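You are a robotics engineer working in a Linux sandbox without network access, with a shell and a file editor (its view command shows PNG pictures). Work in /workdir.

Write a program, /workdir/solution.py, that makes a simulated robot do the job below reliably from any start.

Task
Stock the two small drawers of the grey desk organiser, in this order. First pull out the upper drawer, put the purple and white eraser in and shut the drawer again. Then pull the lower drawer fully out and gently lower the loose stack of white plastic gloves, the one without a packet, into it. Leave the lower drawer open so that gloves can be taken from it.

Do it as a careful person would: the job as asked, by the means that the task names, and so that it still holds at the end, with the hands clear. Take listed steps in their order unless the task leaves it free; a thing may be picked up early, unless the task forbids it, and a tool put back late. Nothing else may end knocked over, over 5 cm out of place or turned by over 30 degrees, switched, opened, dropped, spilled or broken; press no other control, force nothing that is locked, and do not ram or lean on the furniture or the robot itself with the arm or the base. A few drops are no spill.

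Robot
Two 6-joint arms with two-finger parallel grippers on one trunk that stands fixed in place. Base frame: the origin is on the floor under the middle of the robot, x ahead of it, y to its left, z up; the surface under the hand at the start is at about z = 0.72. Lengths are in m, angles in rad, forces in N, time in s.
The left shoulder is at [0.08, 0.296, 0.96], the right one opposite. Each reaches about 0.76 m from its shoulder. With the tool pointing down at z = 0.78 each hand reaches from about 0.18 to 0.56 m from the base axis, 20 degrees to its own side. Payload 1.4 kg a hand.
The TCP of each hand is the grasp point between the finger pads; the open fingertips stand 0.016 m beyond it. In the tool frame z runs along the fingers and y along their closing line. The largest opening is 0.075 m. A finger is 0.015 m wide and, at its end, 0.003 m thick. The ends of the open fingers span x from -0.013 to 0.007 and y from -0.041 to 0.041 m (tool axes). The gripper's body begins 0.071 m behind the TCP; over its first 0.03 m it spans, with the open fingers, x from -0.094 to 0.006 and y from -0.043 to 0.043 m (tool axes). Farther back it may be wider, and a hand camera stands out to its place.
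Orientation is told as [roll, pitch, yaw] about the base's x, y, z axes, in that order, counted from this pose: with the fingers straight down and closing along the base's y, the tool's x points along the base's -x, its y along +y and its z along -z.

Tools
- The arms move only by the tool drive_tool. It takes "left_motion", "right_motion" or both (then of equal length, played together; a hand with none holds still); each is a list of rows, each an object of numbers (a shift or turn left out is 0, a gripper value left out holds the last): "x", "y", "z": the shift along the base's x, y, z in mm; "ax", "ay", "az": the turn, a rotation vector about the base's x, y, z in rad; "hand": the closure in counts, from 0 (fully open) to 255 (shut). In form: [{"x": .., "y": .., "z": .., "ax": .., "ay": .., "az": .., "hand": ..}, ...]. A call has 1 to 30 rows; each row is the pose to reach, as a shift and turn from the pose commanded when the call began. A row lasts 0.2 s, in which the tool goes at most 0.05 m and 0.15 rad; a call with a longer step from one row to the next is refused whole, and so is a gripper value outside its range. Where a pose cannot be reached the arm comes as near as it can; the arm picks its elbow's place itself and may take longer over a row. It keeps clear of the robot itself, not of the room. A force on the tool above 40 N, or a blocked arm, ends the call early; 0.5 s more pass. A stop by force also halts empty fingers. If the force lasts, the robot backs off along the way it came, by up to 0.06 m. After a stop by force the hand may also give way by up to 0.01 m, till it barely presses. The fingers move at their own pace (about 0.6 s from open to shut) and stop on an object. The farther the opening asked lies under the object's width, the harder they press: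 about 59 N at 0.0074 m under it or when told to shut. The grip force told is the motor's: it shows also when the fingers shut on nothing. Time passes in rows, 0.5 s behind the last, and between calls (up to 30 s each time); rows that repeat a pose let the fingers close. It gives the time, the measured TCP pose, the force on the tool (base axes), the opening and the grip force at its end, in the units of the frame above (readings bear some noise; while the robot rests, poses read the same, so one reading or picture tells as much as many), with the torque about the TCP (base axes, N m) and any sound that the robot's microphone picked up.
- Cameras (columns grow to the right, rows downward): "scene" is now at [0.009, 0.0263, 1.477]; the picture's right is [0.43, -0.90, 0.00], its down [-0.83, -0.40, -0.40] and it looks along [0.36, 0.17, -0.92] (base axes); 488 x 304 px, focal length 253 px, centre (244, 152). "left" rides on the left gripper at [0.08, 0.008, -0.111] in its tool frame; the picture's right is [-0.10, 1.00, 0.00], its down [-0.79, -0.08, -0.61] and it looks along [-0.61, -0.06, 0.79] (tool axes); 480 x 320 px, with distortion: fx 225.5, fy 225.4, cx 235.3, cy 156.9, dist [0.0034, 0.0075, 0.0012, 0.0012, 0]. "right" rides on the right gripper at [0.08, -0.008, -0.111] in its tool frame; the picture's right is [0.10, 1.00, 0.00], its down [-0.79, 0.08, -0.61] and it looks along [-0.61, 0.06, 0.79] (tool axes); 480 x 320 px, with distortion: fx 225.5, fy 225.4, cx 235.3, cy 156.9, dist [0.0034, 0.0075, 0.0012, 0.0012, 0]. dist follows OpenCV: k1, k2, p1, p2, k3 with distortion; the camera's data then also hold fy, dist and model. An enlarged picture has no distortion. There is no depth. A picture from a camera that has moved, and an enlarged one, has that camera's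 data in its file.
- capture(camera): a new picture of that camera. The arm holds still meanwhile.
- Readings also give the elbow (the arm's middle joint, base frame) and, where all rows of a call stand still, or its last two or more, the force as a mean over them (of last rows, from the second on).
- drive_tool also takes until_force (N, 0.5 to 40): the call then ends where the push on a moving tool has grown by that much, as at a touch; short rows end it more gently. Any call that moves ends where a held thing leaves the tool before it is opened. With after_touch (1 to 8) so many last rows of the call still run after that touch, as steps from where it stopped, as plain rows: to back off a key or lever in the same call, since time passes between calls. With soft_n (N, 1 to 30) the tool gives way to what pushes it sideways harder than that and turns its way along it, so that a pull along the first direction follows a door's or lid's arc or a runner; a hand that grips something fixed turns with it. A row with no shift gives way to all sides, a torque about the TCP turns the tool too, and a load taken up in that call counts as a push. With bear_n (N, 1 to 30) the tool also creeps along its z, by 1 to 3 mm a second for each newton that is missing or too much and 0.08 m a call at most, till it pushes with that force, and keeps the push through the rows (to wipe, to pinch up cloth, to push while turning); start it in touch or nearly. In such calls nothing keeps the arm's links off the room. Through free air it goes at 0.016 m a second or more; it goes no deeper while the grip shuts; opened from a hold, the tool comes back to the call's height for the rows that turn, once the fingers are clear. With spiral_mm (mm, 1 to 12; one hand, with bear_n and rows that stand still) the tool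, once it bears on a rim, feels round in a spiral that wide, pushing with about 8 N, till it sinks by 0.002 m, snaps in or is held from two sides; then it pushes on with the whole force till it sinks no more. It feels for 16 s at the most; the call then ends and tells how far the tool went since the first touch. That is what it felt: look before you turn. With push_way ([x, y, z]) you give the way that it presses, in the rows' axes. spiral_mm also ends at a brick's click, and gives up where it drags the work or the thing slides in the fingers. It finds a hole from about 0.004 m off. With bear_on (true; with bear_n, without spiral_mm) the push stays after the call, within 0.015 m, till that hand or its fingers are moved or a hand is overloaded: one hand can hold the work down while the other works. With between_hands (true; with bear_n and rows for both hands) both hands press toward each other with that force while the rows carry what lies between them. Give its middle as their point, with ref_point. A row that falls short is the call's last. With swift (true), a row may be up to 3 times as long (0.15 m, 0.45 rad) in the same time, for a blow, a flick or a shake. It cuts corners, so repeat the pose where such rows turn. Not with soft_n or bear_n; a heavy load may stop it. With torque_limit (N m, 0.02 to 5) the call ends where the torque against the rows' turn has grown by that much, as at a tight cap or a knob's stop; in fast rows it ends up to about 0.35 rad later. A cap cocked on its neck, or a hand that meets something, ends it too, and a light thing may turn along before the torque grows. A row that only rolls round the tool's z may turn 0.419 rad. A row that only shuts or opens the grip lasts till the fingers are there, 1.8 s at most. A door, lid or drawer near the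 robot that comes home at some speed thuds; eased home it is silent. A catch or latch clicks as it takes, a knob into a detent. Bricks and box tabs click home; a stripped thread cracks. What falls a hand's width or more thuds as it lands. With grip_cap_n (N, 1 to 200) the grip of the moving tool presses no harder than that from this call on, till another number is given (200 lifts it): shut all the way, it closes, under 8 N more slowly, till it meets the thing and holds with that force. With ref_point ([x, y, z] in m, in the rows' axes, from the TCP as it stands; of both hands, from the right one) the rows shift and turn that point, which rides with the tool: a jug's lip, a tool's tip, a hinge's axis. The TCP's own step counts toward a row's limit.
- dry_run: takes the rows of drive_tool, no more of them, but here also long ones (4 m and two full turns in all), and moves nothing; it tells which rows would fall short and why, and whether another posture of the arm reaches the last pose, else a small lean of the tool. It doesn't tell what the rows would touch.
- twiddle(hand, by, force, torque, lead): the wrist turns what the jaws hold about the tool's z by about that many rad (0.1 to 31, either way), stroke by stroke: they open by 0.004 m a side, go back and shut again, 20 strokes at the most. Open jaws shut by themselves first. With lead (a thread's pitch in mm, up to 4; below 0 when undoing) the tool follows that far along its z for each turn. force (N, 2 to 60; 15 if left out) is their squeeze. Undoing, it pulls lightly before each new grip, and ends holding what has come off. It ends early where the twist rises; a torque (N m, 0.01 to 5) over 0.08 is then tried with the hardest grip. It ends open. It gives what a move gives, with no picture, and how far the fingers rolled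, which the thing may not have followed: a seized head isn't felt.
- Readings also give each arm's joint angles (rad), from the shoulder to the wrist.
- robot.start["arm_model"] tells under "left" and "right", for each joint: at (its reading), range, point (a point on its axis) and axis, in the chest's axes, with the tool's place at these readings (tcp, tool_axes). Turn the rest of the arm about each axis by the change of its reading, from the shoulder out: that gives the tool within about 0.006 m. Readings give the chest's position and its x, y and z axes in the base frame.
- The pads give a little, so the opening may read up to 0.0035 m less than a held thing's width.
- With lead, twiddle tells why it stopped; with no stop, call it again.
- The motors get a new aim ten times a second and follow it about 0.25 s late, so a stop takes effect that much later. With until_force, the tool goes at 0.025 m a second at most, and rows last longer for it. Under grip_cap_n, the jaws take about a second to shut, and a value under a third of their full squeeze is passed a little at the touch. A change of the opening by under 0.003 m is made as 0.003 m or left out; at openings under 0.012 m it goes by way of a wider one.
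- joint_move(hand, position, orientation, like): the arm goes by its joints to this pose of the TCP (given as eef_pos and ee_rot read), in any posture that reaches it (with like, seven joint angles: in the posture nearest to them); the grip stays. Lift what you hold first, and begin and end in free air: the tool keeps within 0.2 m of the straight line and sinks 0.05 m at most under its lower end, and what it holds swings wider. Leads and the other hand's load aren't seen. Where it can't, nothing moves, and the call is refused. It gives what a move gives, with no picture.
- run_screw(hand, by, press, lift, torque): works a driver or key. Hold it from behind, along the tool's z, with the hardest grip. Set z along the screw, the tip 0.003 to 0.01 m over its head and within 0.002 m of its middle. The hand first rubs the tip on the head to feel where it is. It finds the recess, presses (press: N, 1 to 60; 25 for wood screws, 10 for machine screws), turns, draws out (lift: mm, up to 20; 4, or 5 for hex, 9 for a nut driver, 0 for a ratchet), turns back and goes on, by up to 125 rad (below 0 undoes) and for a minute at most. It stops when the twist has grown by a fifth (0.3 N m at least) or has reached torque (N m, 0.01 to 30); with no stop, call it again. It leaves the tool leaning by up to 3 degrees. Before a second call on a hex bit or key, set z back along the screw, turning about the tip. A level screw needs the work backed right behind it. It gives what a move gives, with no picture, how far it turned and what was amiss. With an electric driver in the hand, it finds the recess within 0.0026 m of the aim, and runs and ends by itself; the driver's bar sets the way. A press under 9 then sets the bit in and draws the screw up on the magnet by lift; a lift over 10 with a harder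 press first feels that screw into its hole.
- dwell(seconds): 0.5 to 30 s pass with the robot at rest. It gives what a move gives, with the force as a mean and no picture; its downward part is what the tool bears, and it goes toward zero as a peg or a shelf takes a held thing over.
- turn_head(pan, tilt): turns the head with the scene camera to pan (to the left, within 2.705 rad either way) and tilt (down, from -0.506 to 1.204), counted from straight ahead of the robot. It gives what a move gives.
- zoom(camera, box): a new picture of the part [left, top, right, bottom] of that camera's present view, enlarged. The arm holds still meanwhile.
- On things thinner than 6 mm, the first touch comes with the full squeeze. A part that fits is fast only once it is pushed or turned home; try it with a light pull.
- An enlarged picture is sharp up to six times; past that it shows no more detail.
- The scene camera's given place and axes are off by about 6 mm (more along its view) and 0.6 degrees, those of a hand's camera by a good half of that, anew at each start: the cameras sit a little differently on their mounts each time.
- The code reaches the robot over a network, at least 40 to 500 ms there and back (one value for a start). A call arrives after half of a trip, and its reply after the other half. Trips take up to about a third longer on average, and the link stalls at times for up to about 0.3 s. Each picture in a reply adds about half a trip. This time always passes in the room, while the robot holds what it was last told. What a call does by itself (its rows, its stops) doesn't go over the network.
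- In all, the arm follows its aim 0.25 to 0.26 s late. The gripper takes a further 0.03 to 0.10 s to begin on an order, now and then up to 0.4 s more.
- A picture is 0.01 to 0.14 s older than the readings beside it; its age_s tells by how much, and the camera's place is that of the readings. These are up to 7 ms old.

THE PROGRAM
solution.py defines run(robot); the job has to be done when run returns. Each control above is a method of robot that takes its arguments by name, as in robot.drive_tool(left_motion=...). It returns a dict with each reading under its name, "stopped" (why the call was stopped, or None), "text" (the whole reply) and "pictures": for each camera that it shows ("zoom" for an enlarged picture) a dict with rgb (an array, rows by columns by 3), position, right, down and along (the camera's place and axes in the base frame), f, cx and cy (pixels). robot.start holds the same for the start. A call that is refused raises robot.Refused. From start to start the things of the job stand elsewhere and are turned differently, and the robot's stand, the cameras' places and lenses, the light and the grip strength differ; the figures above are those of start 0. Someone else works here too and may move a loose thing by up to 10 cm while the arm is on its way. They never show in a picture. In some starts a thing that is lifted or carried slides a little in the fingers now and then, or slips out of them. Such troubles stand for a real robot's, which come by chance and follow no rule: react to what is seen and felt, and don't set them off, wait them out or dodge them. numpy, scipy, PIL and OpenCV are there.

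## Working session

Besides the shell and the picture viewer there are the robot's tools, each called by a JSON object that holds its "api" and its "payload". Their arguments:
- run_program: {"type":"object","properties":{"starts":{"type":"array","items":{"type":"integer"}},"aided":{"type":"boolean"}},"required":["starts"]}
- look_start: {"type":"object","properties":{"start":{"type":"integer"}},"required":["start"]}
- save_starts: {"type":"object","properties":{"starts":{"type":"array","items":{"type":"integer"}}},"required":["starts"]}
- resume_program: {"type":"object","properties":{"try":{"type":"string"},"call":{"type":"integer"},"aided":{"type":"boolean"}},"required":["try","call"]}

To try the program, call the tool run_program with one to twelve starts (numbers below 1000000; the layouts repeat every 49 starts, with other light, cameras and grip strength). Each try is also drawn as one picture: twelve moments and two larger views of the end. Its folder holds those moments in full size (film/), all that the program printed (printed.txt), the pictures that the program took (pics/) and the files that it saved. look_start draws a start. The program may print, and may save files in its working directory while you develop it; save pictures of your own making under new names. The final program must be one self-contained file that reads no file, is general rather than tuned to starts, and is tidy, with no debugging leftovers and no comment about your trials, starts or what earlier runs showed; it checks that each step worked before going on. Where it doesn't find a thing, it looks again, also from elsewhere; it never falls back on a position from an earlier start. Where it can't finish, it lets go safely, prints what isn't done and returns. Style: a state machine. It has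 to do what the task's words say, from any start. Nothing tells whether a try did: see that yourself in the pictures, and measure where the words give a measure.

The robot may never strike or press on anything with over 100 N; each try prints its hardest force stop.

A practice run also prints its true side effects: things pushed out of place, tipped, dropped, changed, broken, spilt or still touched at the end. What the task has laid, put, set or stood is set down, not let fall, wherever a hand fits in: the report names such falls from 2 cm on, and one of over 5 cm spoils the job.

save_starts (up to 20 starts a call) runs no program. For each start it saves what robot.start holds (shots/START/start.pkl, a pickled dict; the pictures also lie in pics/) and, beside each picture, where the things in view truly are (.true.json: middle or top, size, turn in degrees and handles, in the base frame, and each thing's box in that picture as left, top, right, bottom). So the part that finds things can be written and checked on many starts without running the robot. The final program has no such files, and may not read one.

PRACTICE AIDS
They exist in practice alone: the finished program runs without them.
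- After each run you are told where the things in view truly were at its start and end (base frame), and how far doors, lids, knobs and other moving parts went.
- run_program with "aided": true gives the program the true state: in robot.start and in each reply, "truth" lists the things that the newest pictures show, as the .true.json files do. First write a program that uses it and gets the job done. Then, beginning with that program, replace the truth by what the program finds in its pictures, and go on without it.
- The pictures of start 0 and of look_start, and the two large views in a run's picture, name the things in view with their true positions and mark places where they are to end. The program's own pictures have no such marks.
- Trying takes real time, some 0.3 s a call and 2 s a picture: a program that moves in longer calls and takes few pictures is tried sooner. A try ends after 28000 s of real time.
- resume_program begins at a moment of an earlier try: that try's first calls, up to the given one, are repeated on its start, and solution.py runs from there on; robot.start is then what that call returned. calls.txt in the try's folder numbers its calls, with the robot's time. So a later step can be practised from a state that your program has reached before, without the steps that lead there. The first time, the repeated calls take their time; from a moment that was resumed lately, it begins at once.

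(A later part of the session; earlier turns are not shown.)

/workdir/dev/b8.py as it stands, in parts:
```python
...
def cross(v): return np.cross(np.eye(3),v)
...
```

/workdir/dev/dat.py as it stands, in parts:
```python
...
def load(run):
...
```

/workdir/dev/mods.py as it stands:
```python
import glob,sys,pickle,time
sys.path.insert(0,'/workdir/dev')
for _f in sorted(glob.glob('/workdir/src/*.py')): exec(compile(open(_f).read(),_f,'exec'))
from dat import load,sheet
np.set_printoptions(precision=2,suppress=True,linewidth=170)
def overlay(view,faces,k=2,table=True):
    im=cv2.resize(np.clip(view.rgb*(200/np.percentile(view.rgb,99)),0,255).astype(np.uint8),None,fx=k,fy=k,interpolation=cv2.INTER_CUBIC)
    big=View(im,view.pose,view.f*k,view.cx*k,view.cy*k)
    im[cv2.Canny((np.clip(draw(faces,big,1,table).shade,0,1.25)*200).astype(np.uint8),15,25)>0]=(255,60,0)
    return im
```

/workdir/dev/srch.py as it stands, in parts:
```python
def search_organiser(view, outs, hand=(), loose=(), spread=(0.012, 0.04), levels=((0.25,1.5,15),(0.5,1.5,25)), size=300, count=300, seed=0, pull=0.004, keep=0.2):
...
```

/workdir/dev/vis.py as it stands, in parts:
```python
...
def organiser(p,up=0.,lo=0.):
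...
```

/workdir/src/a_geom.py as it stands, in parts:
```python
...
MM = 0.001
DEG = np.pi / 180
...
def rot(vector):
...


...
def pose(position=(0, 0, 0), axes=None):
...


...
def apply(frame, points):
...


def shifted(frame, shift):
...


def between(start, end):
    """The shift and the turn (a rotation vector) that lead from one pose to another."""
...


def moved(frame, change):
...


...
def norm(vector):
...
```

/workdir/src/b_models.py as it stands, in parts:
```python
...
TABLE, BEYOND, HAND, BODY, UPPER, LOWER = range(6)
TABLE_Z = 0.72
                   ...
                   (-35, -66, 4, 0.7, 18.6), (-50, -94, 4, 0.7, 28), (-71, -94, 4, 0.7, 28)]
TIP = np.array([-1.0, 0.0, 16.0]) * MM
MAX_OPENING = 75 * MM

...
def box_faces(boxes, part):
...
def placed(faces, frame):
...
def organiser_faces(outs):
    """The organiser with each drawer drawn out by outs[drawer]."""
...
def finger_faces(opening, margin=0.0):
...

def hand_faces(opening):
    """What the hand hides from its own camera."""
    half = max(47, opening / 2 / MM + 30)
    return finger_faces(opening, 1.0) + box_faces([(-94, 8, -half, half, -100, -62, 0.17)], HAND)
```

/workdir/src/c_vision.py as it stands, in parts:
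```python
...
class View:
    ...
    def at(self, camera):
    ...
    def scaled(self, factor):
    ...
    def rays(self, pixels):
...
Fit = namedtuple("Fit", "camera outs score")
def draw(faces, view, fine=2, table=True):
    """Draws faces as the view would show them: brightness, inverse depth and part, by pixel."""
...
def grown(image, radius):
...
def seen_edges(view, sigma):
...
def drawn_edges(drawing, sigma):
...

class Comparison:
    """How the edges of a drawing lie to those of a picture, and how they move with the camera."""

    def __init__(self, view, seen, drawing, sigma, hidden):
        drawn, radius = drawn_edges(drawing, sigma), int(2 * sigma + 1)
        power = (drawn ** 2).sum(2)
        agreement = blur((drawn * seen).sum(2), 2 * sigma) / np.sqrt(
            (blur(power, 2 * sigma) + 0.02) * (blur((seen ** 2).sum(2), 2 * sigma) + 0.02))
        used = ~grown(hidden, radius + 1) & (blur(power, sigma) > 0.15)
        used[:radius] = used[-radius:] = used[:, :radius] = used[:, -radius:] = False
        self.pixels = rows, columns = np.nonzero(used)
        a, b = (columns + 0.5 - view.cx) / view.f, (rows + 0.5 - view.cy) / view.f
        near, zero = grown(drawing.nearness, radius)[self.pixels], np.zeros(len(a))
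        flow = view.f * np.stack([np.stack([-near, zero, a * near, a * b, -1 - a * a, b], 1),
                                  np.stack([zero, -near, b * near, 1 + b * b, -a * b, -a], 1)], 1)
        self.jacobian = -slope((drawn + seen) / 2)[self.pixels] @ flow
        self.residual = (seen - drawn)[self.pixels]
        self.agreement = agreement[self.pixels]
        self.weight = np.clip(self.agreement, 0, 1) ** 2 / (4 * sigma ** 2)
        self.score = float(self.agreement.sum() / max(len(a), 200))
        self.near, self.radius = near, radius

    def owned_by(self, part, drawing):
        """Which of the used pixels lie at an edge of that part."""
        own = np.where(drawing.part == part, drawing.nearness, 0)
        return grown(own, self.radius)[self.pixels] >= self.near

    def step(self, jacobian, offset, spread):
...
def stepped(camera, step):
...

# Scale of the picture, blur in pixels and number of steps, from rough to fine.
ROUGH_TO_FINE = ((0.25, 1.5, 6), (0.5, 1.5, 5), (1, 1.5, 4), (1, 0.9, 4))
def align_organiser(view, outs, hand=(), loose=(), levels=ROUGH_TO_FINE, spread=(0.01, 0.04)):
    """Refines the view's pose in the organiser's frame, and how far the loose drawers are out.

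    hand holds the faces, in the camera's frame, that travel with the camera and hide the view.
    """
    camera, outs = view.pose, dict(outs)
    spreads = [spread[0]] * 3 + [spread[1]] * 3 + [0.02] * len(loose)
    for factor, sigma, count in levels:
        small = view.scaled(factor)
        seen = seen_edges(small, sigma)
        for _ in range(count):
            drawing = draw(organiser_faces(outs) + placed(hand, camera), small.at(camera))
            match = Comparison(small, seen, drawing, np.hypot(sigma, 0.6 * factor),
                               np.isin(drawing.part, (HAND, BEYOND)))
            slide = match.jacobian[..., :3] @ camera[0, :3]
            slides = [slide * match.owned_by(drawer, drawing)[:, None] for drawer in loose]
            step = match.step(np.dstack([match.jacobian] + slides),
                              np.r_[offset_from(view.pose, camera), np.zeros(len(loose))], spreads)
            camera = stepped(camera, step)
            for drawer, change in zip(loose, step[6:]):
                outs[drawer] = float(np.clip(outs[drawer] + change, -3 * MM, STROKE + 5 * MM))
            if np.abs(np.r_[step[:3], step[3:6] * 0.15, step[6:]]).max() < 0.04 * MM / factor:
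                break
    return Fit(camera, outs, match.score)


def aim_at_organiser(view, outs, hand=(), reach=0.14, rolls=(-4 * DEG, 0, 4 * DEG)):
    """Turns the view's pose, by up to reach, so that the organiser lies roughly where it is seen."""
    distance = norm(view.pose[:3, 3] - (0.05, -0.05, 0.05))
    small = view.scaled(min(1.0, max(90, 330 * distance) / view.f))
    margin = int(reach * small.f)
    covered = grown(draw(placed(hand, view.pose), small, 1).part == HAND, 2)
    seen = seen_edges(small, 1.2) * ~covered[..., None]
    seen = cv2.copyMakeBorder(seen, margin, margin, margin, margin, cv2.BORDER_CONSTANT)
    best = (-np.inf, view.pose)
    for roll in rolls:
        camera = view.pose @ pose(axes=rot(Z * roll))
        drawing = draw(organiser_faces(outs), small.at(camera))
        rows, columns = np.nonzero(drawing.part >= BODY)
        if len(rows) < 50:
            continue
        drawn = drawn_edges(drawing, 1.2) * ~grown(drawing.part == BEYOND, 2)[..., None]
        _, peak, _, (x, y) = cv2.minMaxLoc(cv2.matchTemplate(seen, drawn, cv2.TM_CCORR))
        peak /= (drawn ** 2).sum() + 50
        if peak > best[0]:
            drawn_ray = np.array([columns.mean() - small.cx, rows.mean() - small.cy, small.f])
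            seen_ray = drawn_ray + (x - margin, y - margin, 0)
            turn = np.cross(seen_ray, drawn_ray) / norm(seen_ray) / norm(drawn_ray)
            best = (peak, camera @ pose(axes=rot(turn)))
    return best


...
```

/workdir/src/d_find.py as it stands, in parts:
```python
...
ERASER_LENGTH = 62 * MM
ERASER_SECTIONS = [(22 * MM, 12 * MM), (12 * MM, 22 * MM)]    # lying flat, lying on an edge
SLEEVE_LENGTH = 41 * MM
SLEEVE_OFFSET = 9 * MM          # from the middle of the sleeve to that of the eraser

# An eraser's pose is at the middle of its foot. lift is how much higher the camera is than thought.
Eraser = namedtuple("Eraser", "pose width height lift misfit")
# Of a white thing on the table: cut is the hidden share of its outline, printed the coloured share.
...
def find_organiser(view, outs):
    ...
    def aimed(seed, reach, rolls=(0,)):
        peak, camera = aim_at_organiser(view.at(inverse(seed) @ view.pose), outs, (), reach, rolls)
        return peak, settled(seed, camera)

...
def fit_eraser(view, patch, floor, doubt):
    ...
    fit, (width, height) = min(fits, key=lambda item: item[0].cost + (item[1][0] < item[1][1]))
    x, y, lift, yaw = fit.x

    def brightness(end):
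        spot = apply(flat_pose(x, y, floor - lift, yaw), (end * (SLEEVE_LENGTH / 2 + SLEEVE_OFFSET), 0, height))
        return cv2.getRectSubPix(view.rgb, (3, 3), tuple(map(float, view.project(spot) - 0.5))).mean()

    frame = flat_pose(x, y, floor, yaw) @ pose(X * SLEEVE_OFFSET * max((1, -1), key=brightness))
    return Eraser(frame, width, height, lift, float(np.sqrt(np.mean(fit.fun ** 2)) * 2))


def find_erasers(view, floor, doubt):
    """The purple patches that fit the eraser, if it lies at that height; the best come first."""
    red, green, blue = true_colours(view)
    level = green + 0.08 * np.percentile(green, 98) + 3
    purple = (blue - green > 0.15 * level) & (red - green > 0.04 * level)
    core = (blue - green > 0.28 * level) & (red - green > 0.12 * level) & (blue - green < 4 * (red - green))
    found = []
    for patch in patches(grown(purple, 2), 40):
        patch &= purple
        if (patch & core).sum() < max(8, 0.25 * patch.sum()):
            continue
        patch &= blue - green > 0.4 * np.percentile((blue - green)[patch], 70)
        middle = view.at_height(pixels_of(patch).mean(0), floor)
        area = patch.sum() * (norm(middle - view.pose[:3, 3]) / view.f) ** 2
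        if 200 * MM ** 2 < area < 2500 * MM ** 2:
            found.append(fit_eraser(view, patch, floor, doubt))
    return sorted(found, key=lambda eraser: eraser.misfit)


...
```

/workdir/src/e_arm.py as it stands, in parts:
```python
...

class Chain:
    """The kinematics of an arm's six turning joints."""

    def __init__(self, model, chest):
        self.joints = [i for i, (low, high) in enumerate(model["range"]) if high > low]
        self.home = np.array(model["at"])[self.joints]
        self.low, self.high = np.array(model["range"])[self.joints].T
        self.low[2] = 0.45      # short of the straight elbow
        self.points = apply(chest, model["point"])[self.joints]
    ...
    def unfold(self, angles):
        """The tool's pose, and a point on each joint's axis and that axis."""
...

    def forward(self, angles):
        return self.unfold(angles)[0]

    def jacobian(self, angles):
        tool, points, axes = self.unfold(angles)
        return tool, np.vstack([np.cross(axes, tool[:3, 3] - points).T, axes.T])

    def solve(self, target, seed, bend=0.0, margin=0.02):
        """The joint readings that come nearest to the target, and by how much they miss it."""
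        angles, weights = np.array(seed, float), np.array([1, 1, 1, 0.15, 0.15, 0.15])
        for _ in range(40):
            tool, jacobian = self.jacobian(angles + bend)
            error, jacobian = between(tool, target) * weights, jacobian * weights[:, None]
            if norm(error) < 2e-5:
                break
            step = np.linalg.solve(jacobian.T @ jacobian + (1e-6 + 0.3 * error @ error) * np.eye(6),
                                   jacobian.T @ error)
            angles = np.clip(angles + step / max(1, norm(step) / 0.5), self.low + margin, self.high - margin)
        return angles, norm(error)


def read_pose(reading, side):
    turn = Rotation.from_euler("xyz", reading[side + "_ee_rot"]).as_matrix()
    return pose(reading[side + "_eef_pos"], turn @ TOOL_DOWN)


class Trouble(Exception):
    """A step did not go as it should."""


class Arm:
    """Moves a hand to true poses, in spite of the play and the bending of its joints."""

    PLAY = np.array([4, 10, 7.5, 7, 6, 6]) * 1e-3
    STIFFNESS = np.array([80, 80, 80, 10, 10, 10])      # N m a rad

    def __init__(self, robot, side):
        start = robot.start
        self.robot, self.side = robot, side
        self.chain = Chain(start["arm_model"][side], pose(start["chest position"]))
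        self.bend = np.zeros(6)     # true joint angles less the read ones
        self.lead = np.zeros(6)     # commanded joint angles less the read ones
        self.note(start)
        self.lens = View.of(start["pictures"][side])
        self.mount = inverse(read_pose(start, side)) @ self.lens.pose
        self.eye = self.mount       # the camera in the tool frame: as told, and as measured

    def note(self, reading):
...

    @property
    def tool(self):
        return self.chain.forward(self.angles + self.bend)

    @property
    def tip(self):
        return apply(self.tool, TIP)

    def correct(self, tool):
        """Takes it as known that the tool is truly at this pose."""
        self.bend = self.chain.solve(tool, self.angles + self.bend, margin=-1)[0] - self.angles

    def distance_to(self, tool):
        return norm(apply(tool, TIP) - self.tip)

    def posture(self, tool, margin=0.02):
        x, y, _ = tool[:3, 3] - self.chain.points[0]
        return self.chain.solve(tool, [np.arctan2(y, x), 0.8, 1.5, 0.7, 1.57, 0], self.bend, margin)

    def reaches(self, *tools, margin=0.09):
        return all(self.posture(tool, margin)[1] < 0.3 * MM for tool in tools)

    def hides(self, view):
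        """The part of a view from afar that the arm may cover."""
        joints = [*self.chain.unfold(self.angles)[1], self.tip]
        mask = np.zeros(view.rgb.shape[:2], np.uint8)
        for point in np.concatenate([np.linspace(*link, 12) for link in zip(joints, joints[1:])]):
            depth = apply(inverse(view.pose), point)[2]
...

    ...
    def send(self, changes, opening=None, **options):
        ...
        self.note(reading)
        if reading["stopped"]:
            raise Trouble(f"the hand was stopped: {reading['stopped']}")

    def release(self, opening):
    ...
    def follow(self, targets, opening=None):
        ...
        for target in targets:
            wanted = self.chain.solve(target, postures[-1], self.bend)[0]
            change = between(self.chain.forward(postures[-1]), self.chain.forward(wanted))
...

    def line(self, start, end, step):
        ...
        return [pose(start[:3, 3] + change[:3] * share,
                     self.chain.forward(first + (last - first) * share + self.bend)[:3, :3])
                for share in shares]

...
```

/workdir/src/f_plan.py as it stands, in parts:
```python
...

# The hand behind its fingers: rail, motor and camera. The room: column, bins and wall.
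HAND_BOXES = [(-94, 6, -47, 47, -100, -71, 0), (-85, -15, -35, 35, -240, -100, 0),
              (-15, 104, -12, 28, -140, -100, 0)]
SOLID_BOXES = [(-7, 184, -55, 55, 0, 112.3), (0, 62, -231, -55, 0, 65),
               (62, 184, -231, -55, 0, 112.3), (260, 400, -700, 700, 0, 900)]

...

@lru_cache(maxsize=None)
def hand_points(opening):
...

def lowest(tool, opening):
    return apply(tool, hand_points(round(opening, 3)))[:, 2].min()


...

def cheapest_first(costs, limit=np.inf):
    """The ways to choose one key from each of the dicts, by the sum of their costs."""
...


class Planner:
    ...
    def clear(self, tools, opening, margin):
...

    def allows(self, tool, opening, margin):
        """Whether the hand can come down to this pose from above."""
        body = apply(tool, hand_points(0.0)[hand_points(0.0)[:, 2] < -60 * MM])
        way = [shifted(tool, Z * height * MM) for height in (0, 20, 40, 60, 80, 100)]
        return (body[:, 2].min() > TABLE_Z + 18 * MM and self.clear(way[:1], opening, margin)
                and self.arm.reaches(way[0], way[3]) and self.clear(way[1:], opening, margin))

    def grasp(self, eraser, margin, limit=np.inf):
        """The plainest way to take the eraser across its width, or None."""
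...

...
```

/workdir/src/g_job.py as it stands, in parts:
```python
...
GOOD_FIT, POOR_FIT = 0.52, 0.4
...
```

```bash
cd /workdir && cp -r src tmp/src_v1 && python3 - <<'E'
import re
def sub(path,old,new):
    s=open(path).read(); assert s.count(old)==1,(path,old[:60],s.count(old)); open(path,'w').write(s.replace(old,new))
def cut(path,a,b,new):
    s=open(path).read(); i=s.index(a); j=s.index(b,i) if b else len(s); open(path,'w').write(s[:i]+new+s[j:])

# ---- models
sub('src/b_models.py','''TIP = np.array([-1.0, 0.0, 16.0]) * MM
''','''# The hand behind its fingers: rail, motor and camera.
HAND_BOXES = [(-94, 6, -47, 47, -100, -71, 0), (-85, -15, -35, 35, -240, -100, 0),
              (-15, 104, -12, 28, -140, -100, 0)]
TIP = np.array([-1.0, 0.0, 16.0]) * MM
''')
cut('src/b_models.py','def hand_faces(opening):',None,'''def hand_faces(opening, holding=False):
    """What the hand hides from its own camera, with or without the eraser in it."""
    half = max(47, opening / 2 / MM + 30)
    boxes = [(-94, 8, -half, half, -100, -62, 0.17)] + [(-42, 42, -13, 13, -8, 24, 0.17)] * holding
    return finger_faces(opening, 1.0) + box_faces(boxes, HAND)


@lru_cache(maxsize=None)
def hand_points(opening):
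    """Points all over the hand, in the tool frame."""
    points = []
    for face in finger_faces(opening) + box_faces(HAND_BOXES, HAND):
        a, b, c, d = face.corners
        count = int(max(norm(b - a), norm(c - d)) / (9 * MM)) + 2
        for start, end in zip(np.linspace(a, b, count), np.linspace(d, c, count)):
            points.extend(np.linspace(start, end, int(norm(end - start) / (9 * MM)) + 2))
    return np.array(points)


''')
cut('src/f_plan.py','# The hand behind its fingers','SOLID_BOXES','# What the hand keeps off, in the organiser\'s frame: column, bins and wall.\n')
cut('src/f_plan.py','@lru_cache','def lowest','')

# ---- vision
sub('src/c_vision.py','''        self.near, self.radius = near, radius

    def owned_by(self, part, drawing):
        """Which of the used pixels lie at an edge of that part."""
        own = np.where(drawing.part == part, drawing.nearness, 0)
        return grown(own, self.radius)[self.pixels] >= self.near
''','''        self.radius = radius
''')
sub('src/c_vision.py','''class Comparison:''','''def owned_by(part, drawing, radius):
    """Where the nearest thing within the radius, whose edge is the one seen, is that part."""
    own = np.where(drawing.part == part, drawing.nearness, 0)
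    return grown(own, radius) >= grown(drawing.nearness, radius)


class Comparison:''')
sub('src/c_vision.py','''            slides = [slide * match.owned_by(drawer, drawing)[:, None] for drawer in loose]''',
'''            slides = [slide * owned_by(drawer, drawing, match.radius)[match.pixels][:, None] for drawer in loose]''')
sub('src/c_vision.py','''def aim_at_organiser(''','''def search_organiser(view, outs, hand, loose, spread, random):
    """Like align_organiser, but rough and not led astray by like edges: a crowd of poses evolves."""
    small, size, count = view.scaled(0.5), 300, 300
    covered = grown(draw(placed(hand, view.pose), small, 1).part == HAND, 2)
    covered[[0, -1]] = covered[:, [0, -1]] = True
    seen = seen_edges(small, 1.3) @ (1, 1j) * ~covered
    drawing = draw(organiser_faces(outs), small)
    drawn = drawn_edges(drawing, 1.3) @ (1, 1j)
    power = np.abs(drawn) ** 2 * ~(covered | grown(drawing.part == BEYOND, 4) | ~grown(drawing.part >= BODY, 4))
    if not power.any():
        return Fit(view.pose, outs, 0.0)
    picks = np.unravel_index(random.choice(power.size, count, p=power.ravel() / power.sum()), power.shape)
    points = small.at(np.eye(4)).rays(np.c_[picks[::-1]] + 0.5) / grown(drawing.nearness, 4)[picks][:, None]
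    ways = np.conj(drawn[picks]) / np.abs(drawn[picks]) / count
    owners = np.reshape([owned_by(drawer, drawing, 4)[picks] for drawer in loose], (-1, count))
    spreads = np.array([spread] * 3 + [3.5 * spread] * 3 + [0.012] * len(loose))

    def merit(crowd):
        steps = crowd * spreads
        local = (points - steps[:, None, :3] - (steps[:, 6:] @ owners)[..., None] * view.pose[0, :3])
        x, y, z = np.moveaxis(local @ rot(steps[:, 3:6]), 2, 0)
        scale = small.f / np.maximum(z, MM)
        rows = np.clip(y * scale + small.cy, 0, seen.shape[0] - 1).astype(int)
        columns = np.clip(x * scale + small.cx, 0, seen.shape[1] - 1).astype(int)
        return (seen[rows, columns] @ ways).real - 0.004 * (crowd ** 2).sum(1)

    crowd = random.normal(size=(size, len(spreads))) * np.sqrt(np.linspace(0, 1.3, size))[:, None]
    merits = merit(crowd)
    for _ in range(55):
        leaders = crowd[random.choice(np.argsort(-merits)[:size // 5], size)]
        trial = (crowd + random.uniform(0.3, 1, (size, 1)) * (leaders - crowd)
                 + random.uniform(0.1, 0.7, (size, 1)) * (random.permutation(crowd) - random.permutation(crowd)))
        tried = merit(trial)
        crowd, merits = np.where((tried > merits)[:, None], trial, crowd), np.maximum(tried, merits)
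    step = crowd[merits.argmax()] * spreads
    slid = {drawer: outs[drawer] + change for drawer, change in zip(loose, step[6:])}
    return Fit(stepped(view.pose, step), {**outs, **slid}, merits.max())


def locate_organiser(view, outs, hand, loose, doubt):
    """The best alignment from a pose that is that unsure; it goes on till one is found twice."""
    random = np.random.default_rng(0)
    best = align_organiser(view, outs, hand, loose)
    for width in (2, 2, 4, 3, 8):
        if best.score > SURE_FIT:
            break
        fit = search_organiser(view, outs, hand, loose, width * doubt, random)
        fit = search_organiser(view.at(fit.camera), fit.outs, hand, loose, 5 * MM, random)
        fit = align_organiser(view.at(fit.camera), fit.outs, hand, loose, ROUGH_TO_FINE[2:])
        again = norm(fit.camera[:3, 3] - best.camera[:3, 3]) < 2 * MM
        best = max(best, fit, key=lambda item: item.score)
        if again and best.score > (FAIR_FIT if width == 2 else POOR_FIT):
            break
    return best


def aim_at_organiser(''')
sub('src/c_vision.py','''# Scale of the picture''','''SURE_FIT, FAIR_FIT, POOR_FIT = 0.68, 0.52, 0.38
# Scale of the picture''')
cut('src/c_vision.py','def aim_at_organiser(','    best = (-np.inf','''def aim_at_organiser(view, outs, reach, rolls):
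    """Turns the view's pose, by up to reach, so that the organiser lies roughly where it is seen."""
    distance = norm(view.pose[:3, 3] - (0.05, -0.05, 0.05))
    small = view.scaled(min(1.0, max(90, 330 * distance) / view.f))
    margin = int(reach * small.f)
    seen = cv2.copyMakeBorder(seen_edges(small, 1.2), *[margin] * 4, cv2.BORDER_CONSTANT)
''')
sub('src/d_find.py','outs, (), reach, rolls)','outs, reach, rolls)')
sub('src/d_find.py','SLEEVE_LENGTH = 41 * MM\nSLEEVE_OFFSET = 9 * MM ','SLEEVE_LENGTH = 37 * MM\nSLEEVE_OFFSET = 11 * MM')
sub('src/d_find.py','[(22 * MM, 12 * MM), (12 * MM, 22 * MM)]    #','[(21.5 * MM, 12 * MM), (12 * MM, 21.5 * MM)]    #')
sub('src/d_find.py','''# An eraser's pose is at the middle of its foot. lift is how much higher the camera is than thought.
Eraser = namedtuple("Eraser", "pose width height lift misfit")''','''# An eraser's pose is at the middle of its foot.
Eraser = namedtuple("Eraser", "pose width height misfit")''')
sub('src/d_find.py','Eraser(frame, width, height, lift, float','Eraser(frame, width, height, float')
sub('src/d_find.py','''        if 200 * MM ** 2 < area < 2500 * MM ** 2:''','''        cut = patch[[0, -1]].any() or patch[:, [0, -1]].any()
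        if 200 * MM ** 2 < area < 2500 * MM ** 2 and not cut:''')

# ---- arm
cut('src/e_arm.py','    def forward(self','def read_pose','''    def jacobian(self, angles):
        tool, points, axes = self.unfold(angles)
        return tool, np.vstack([np.cross(axes, tool[:3, 3] - points).T, axes.T])

    def effects(self, angles):
        """The tool's pose, and how it moves with each flaw: of the joints, the hand, the stand."""
        tool, jacobian = self.jacobian(angles)
        stand = np.eye(6)[:, [0, 1, 2, 5]]
        stand[:2, 3] = 0.2 - tool[1, 3], tool[0, 3] - 0.6
        return tool, np.hstack([jacobian, np.kron(np.eye(2), tool[:3, :3]), stand])

    def forward(self, angles, flaws=NO_FLAWS):
        tool, effects = self.effects(angles)
        return moved(tool, effects @ flaws)

    def solve(self, target, seed, flaws=NO_FLAWS, margin=0.02):
        """The joint readings that come nearest to the target, and by how much they miss it."""
        angles, weights = np.array(seed, float), np.array([1, 1, 1, 0.15, 0.15, 0.15])
        for _ in range(40):
            tool, effects = self.effects(angles)
            error = between(moved(tool, effects @ flaws), target) * weights
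            jacobian, before = effects[:, :6] * weights[:, None], angles
            step = np.linalg.solve(jacobian.T @ jacobian + (1e-6 + 0.3 * error @ error) * np.eye(6),
                                   jacobian.T @ error)
            angles = np.clip(angles + step / max(1, norm(step) / 0.5), self.low + margin, self.high - margin)
            if norm(angles - before) < 1e-4:
                break
        return angles, norm(error)

    def clears_body(self, angles):
        """Whether the wrist and the hand stay off the block that carries the shoulders."""
        tool, points, _ = self.unfold(angles)
        (x, y, z), hand = points[3], apply(tool, hand_points(0.0))
        return ((x + 0.7 * (z - 0.89) > 0.205 or abs(y) > 0.45)
                and not ((hand[:, 0] < 0.17) & (np.abs(hand[:, 1]) < 0.43) & (hand[:, 2] < 0.89)).any())


''')
sub('src/e_arm.py','''class Chain:''','''# The flaws that part an arm's readings from the truth, with how large they may be and how much
# they change with the posture: six joint angles, the hand's shift and turn on the wrist, and the
# stand's shift and turn against the organiser.
FLAW_UNITS = np.repeat([DEG, MM, DEG, MM, DEG], [6, 3, 3, 3, 1])
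FLAW_SIZES = FLAW_UNITS * (0.8, 0.8, 0.8, 3, 1, 0.5, 5, 2, 9, 0.4, 0.4, 2.5, 10, 10, 2, 1.5)
FLAW_DRIFT = FLAW_UNITS * (0.3, 0.2, 0.2, 0.4, 0.4, 0.4, 0, 0, 0, 0, 0, 0, 2, 2, 1, 0.4)
NO_FLAWS = np.zeros(16)


class Chain:''')
sub('src/e_arm.py','''        self.bend = np.zeros(6)     # true joint angles less the read ones
''','''        self.flaws, self.covariance = NO_FLAWS, np.diag(FLAW_SIZES ** 2)
''')
sub('src/e_arm.py','''        self.note(start)
''','''        self.note(start)
        self.corrected_at = self.angles
''')
sub('src/e_arm.py','self.chain.forward(self.angles + self.bend)\n','self.chain.forward(self.angles, self.flaws)\n')
cut('src/e_arm.py','    def correct(self','    def hides(','''    @property
    def doubt(self):
        """About how far off the tool's place may be."""
        effects = self.chain.effects(self.angles)[1][:3]
        return 3 * MM + np.sqrt(np.trace(effects @ self.covariance @ effects.T) / 3)

    def correct(self, seen):
        """Learns the flaws from the pose at which the tool is truly seen (a Kalman filter)."""
        tool, effects = self.chain.effects(self.angles)
        prior = self.covariance + np.diag(FLAW_DRIFT ** 2) * min(1, 0.15 + norm(self.angles - self.corrected_at))
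        noise = np.diag(np.repeat([0.2 * MM, 0.06 * DEG], 3) ** 2)
        gain = prior @ effects.T @ np.linalg.inv(effects @ prior @ effects.T + noise)
        self.flaws = self.flaws + gain @ (between(tool, seen) - effects @ self.flaws)
        self.covariance, self.corrected_at = prior - gain @ effects @ prior, self.angles

    def distance_to(self, tool):
        return norm(apply(tool, TIP) - self.tip)

    def posture(self, tool, margin=0.02):
        x, y, _ = tool[:3, 3] - self.chain.points[0]
        return self.chain.solve(tool, [np.arctan2(y, x), 0.8, 1.5, 0.7, 1.57, 0], self.flaws, margin)

    def reaches(self, *tools, margin=0.07):
        postures = (self.posture(tool, margin) for tool in tools)
        return all(miss < 0.3 * MM and self.chain.clears_body(angles) for angles, miss in postures)

''')
sub('src/e_arm.py','postures[-1], self.bend)[0]','postures[-1], self.flaws)[0]')
sub('src/e_arm.py','first + (last - first) * share + self.bend)','first + (last - first) * share, self.flaws)')
sub('src/e_arm.py','''        if reading["stopped"]:
            raise Trouble(f"the hand was stopped: {reading['stopped']}")
''','''        if reading["stopped"] or any("out of reach" in key for key in reading):
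            self.lead = np.zeros(6)
            raise Trouble(f"the hand was stopped: {reading['stopped'] or 'out of reach'}")
''')

# ---- planner
cut('src/f_plan.py','    def allows(','    def grasp(','''    def allows(self, tool, opening, margin):
        """Whether the hand can come down to this pose, and to its lookout, from above."""
        body = apply(tool, hand_points(0.0)[hand_points(0.0)[:, 2] < -60 * MM])
        way = [shifted(foot, Z * height * MM) for foot in (tool, lookout(tool)) for height in range(0, 81, 20)]
        return (body[:, 2].min() > TABLE_Z + 18 * MM and self.clear(way[:1], opening, margin)
                and self.arm.reaches(tool, way[1], lookout(tool)) and self.clear(way[1:], opening, margin))

''')
sub('src/f_plan.py','def cheapest_first','''def lookout(tool):
    """The pose, above and behind this one, from which the hand's camera sees where it goes."""
    return shifted(tool, 30 * MM * Z - 55 * MM * tool[:3, 2])


def cheapest_first''')
E
cat > dev/b13.py <<'E'
from mods import *
import re
class R: pass
r=R(); r.start=pickle.load(open('/workdir/shots/0/start.pkl','rb')); arm=Arm(r,'left'); gaps=[]
for tag,tools,txt in pickle.load(open('/workdir/runs/015_start0/dry.pkl','rb')):
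    m=txt and re.search(r'\(row (\d+): ([^;]*)',txt)
    if not m or 'body' not in m.group(2): continue
    k=int(m.group(1))-1
    mine=next((i for i,t in enumerate(tools) if not arm.reaches(t,margin=.02)),99); gaps.append(k-mine)
    if k-mine<0: print(tag,k,mine)
print(np.bincount(np.array(gaps)+5))
E
python3 dev/b13.py
```

```text
('above', -0.05, 0.725, 0, -100) 13 14
('above', -0.05, 0.725, 30, -100) 14 15
('above', 0.1, 0.725, 0, -100) 13 14
('above', 0.1, 0.725, 30, -100) 14 15
('above', 0.2, 0.725, 0, -100) 13 14
('above', 0.2, 0.725, 30, -100) 14 15
('above', 0.3, 0.725, 0, -100) 13 14
('above', 0.3, 0.725, 0, 100) 13 14
('above', 0.42, 0.725, 0, 100) 14 15
('above', 0.42, 0.725, 15, 100) 14 15
('above', 0.42, 0.725, 30, 100) 14 15
[ 0  0  0  0 11  9 32 37  8  0 10  2  7  0  5]
```

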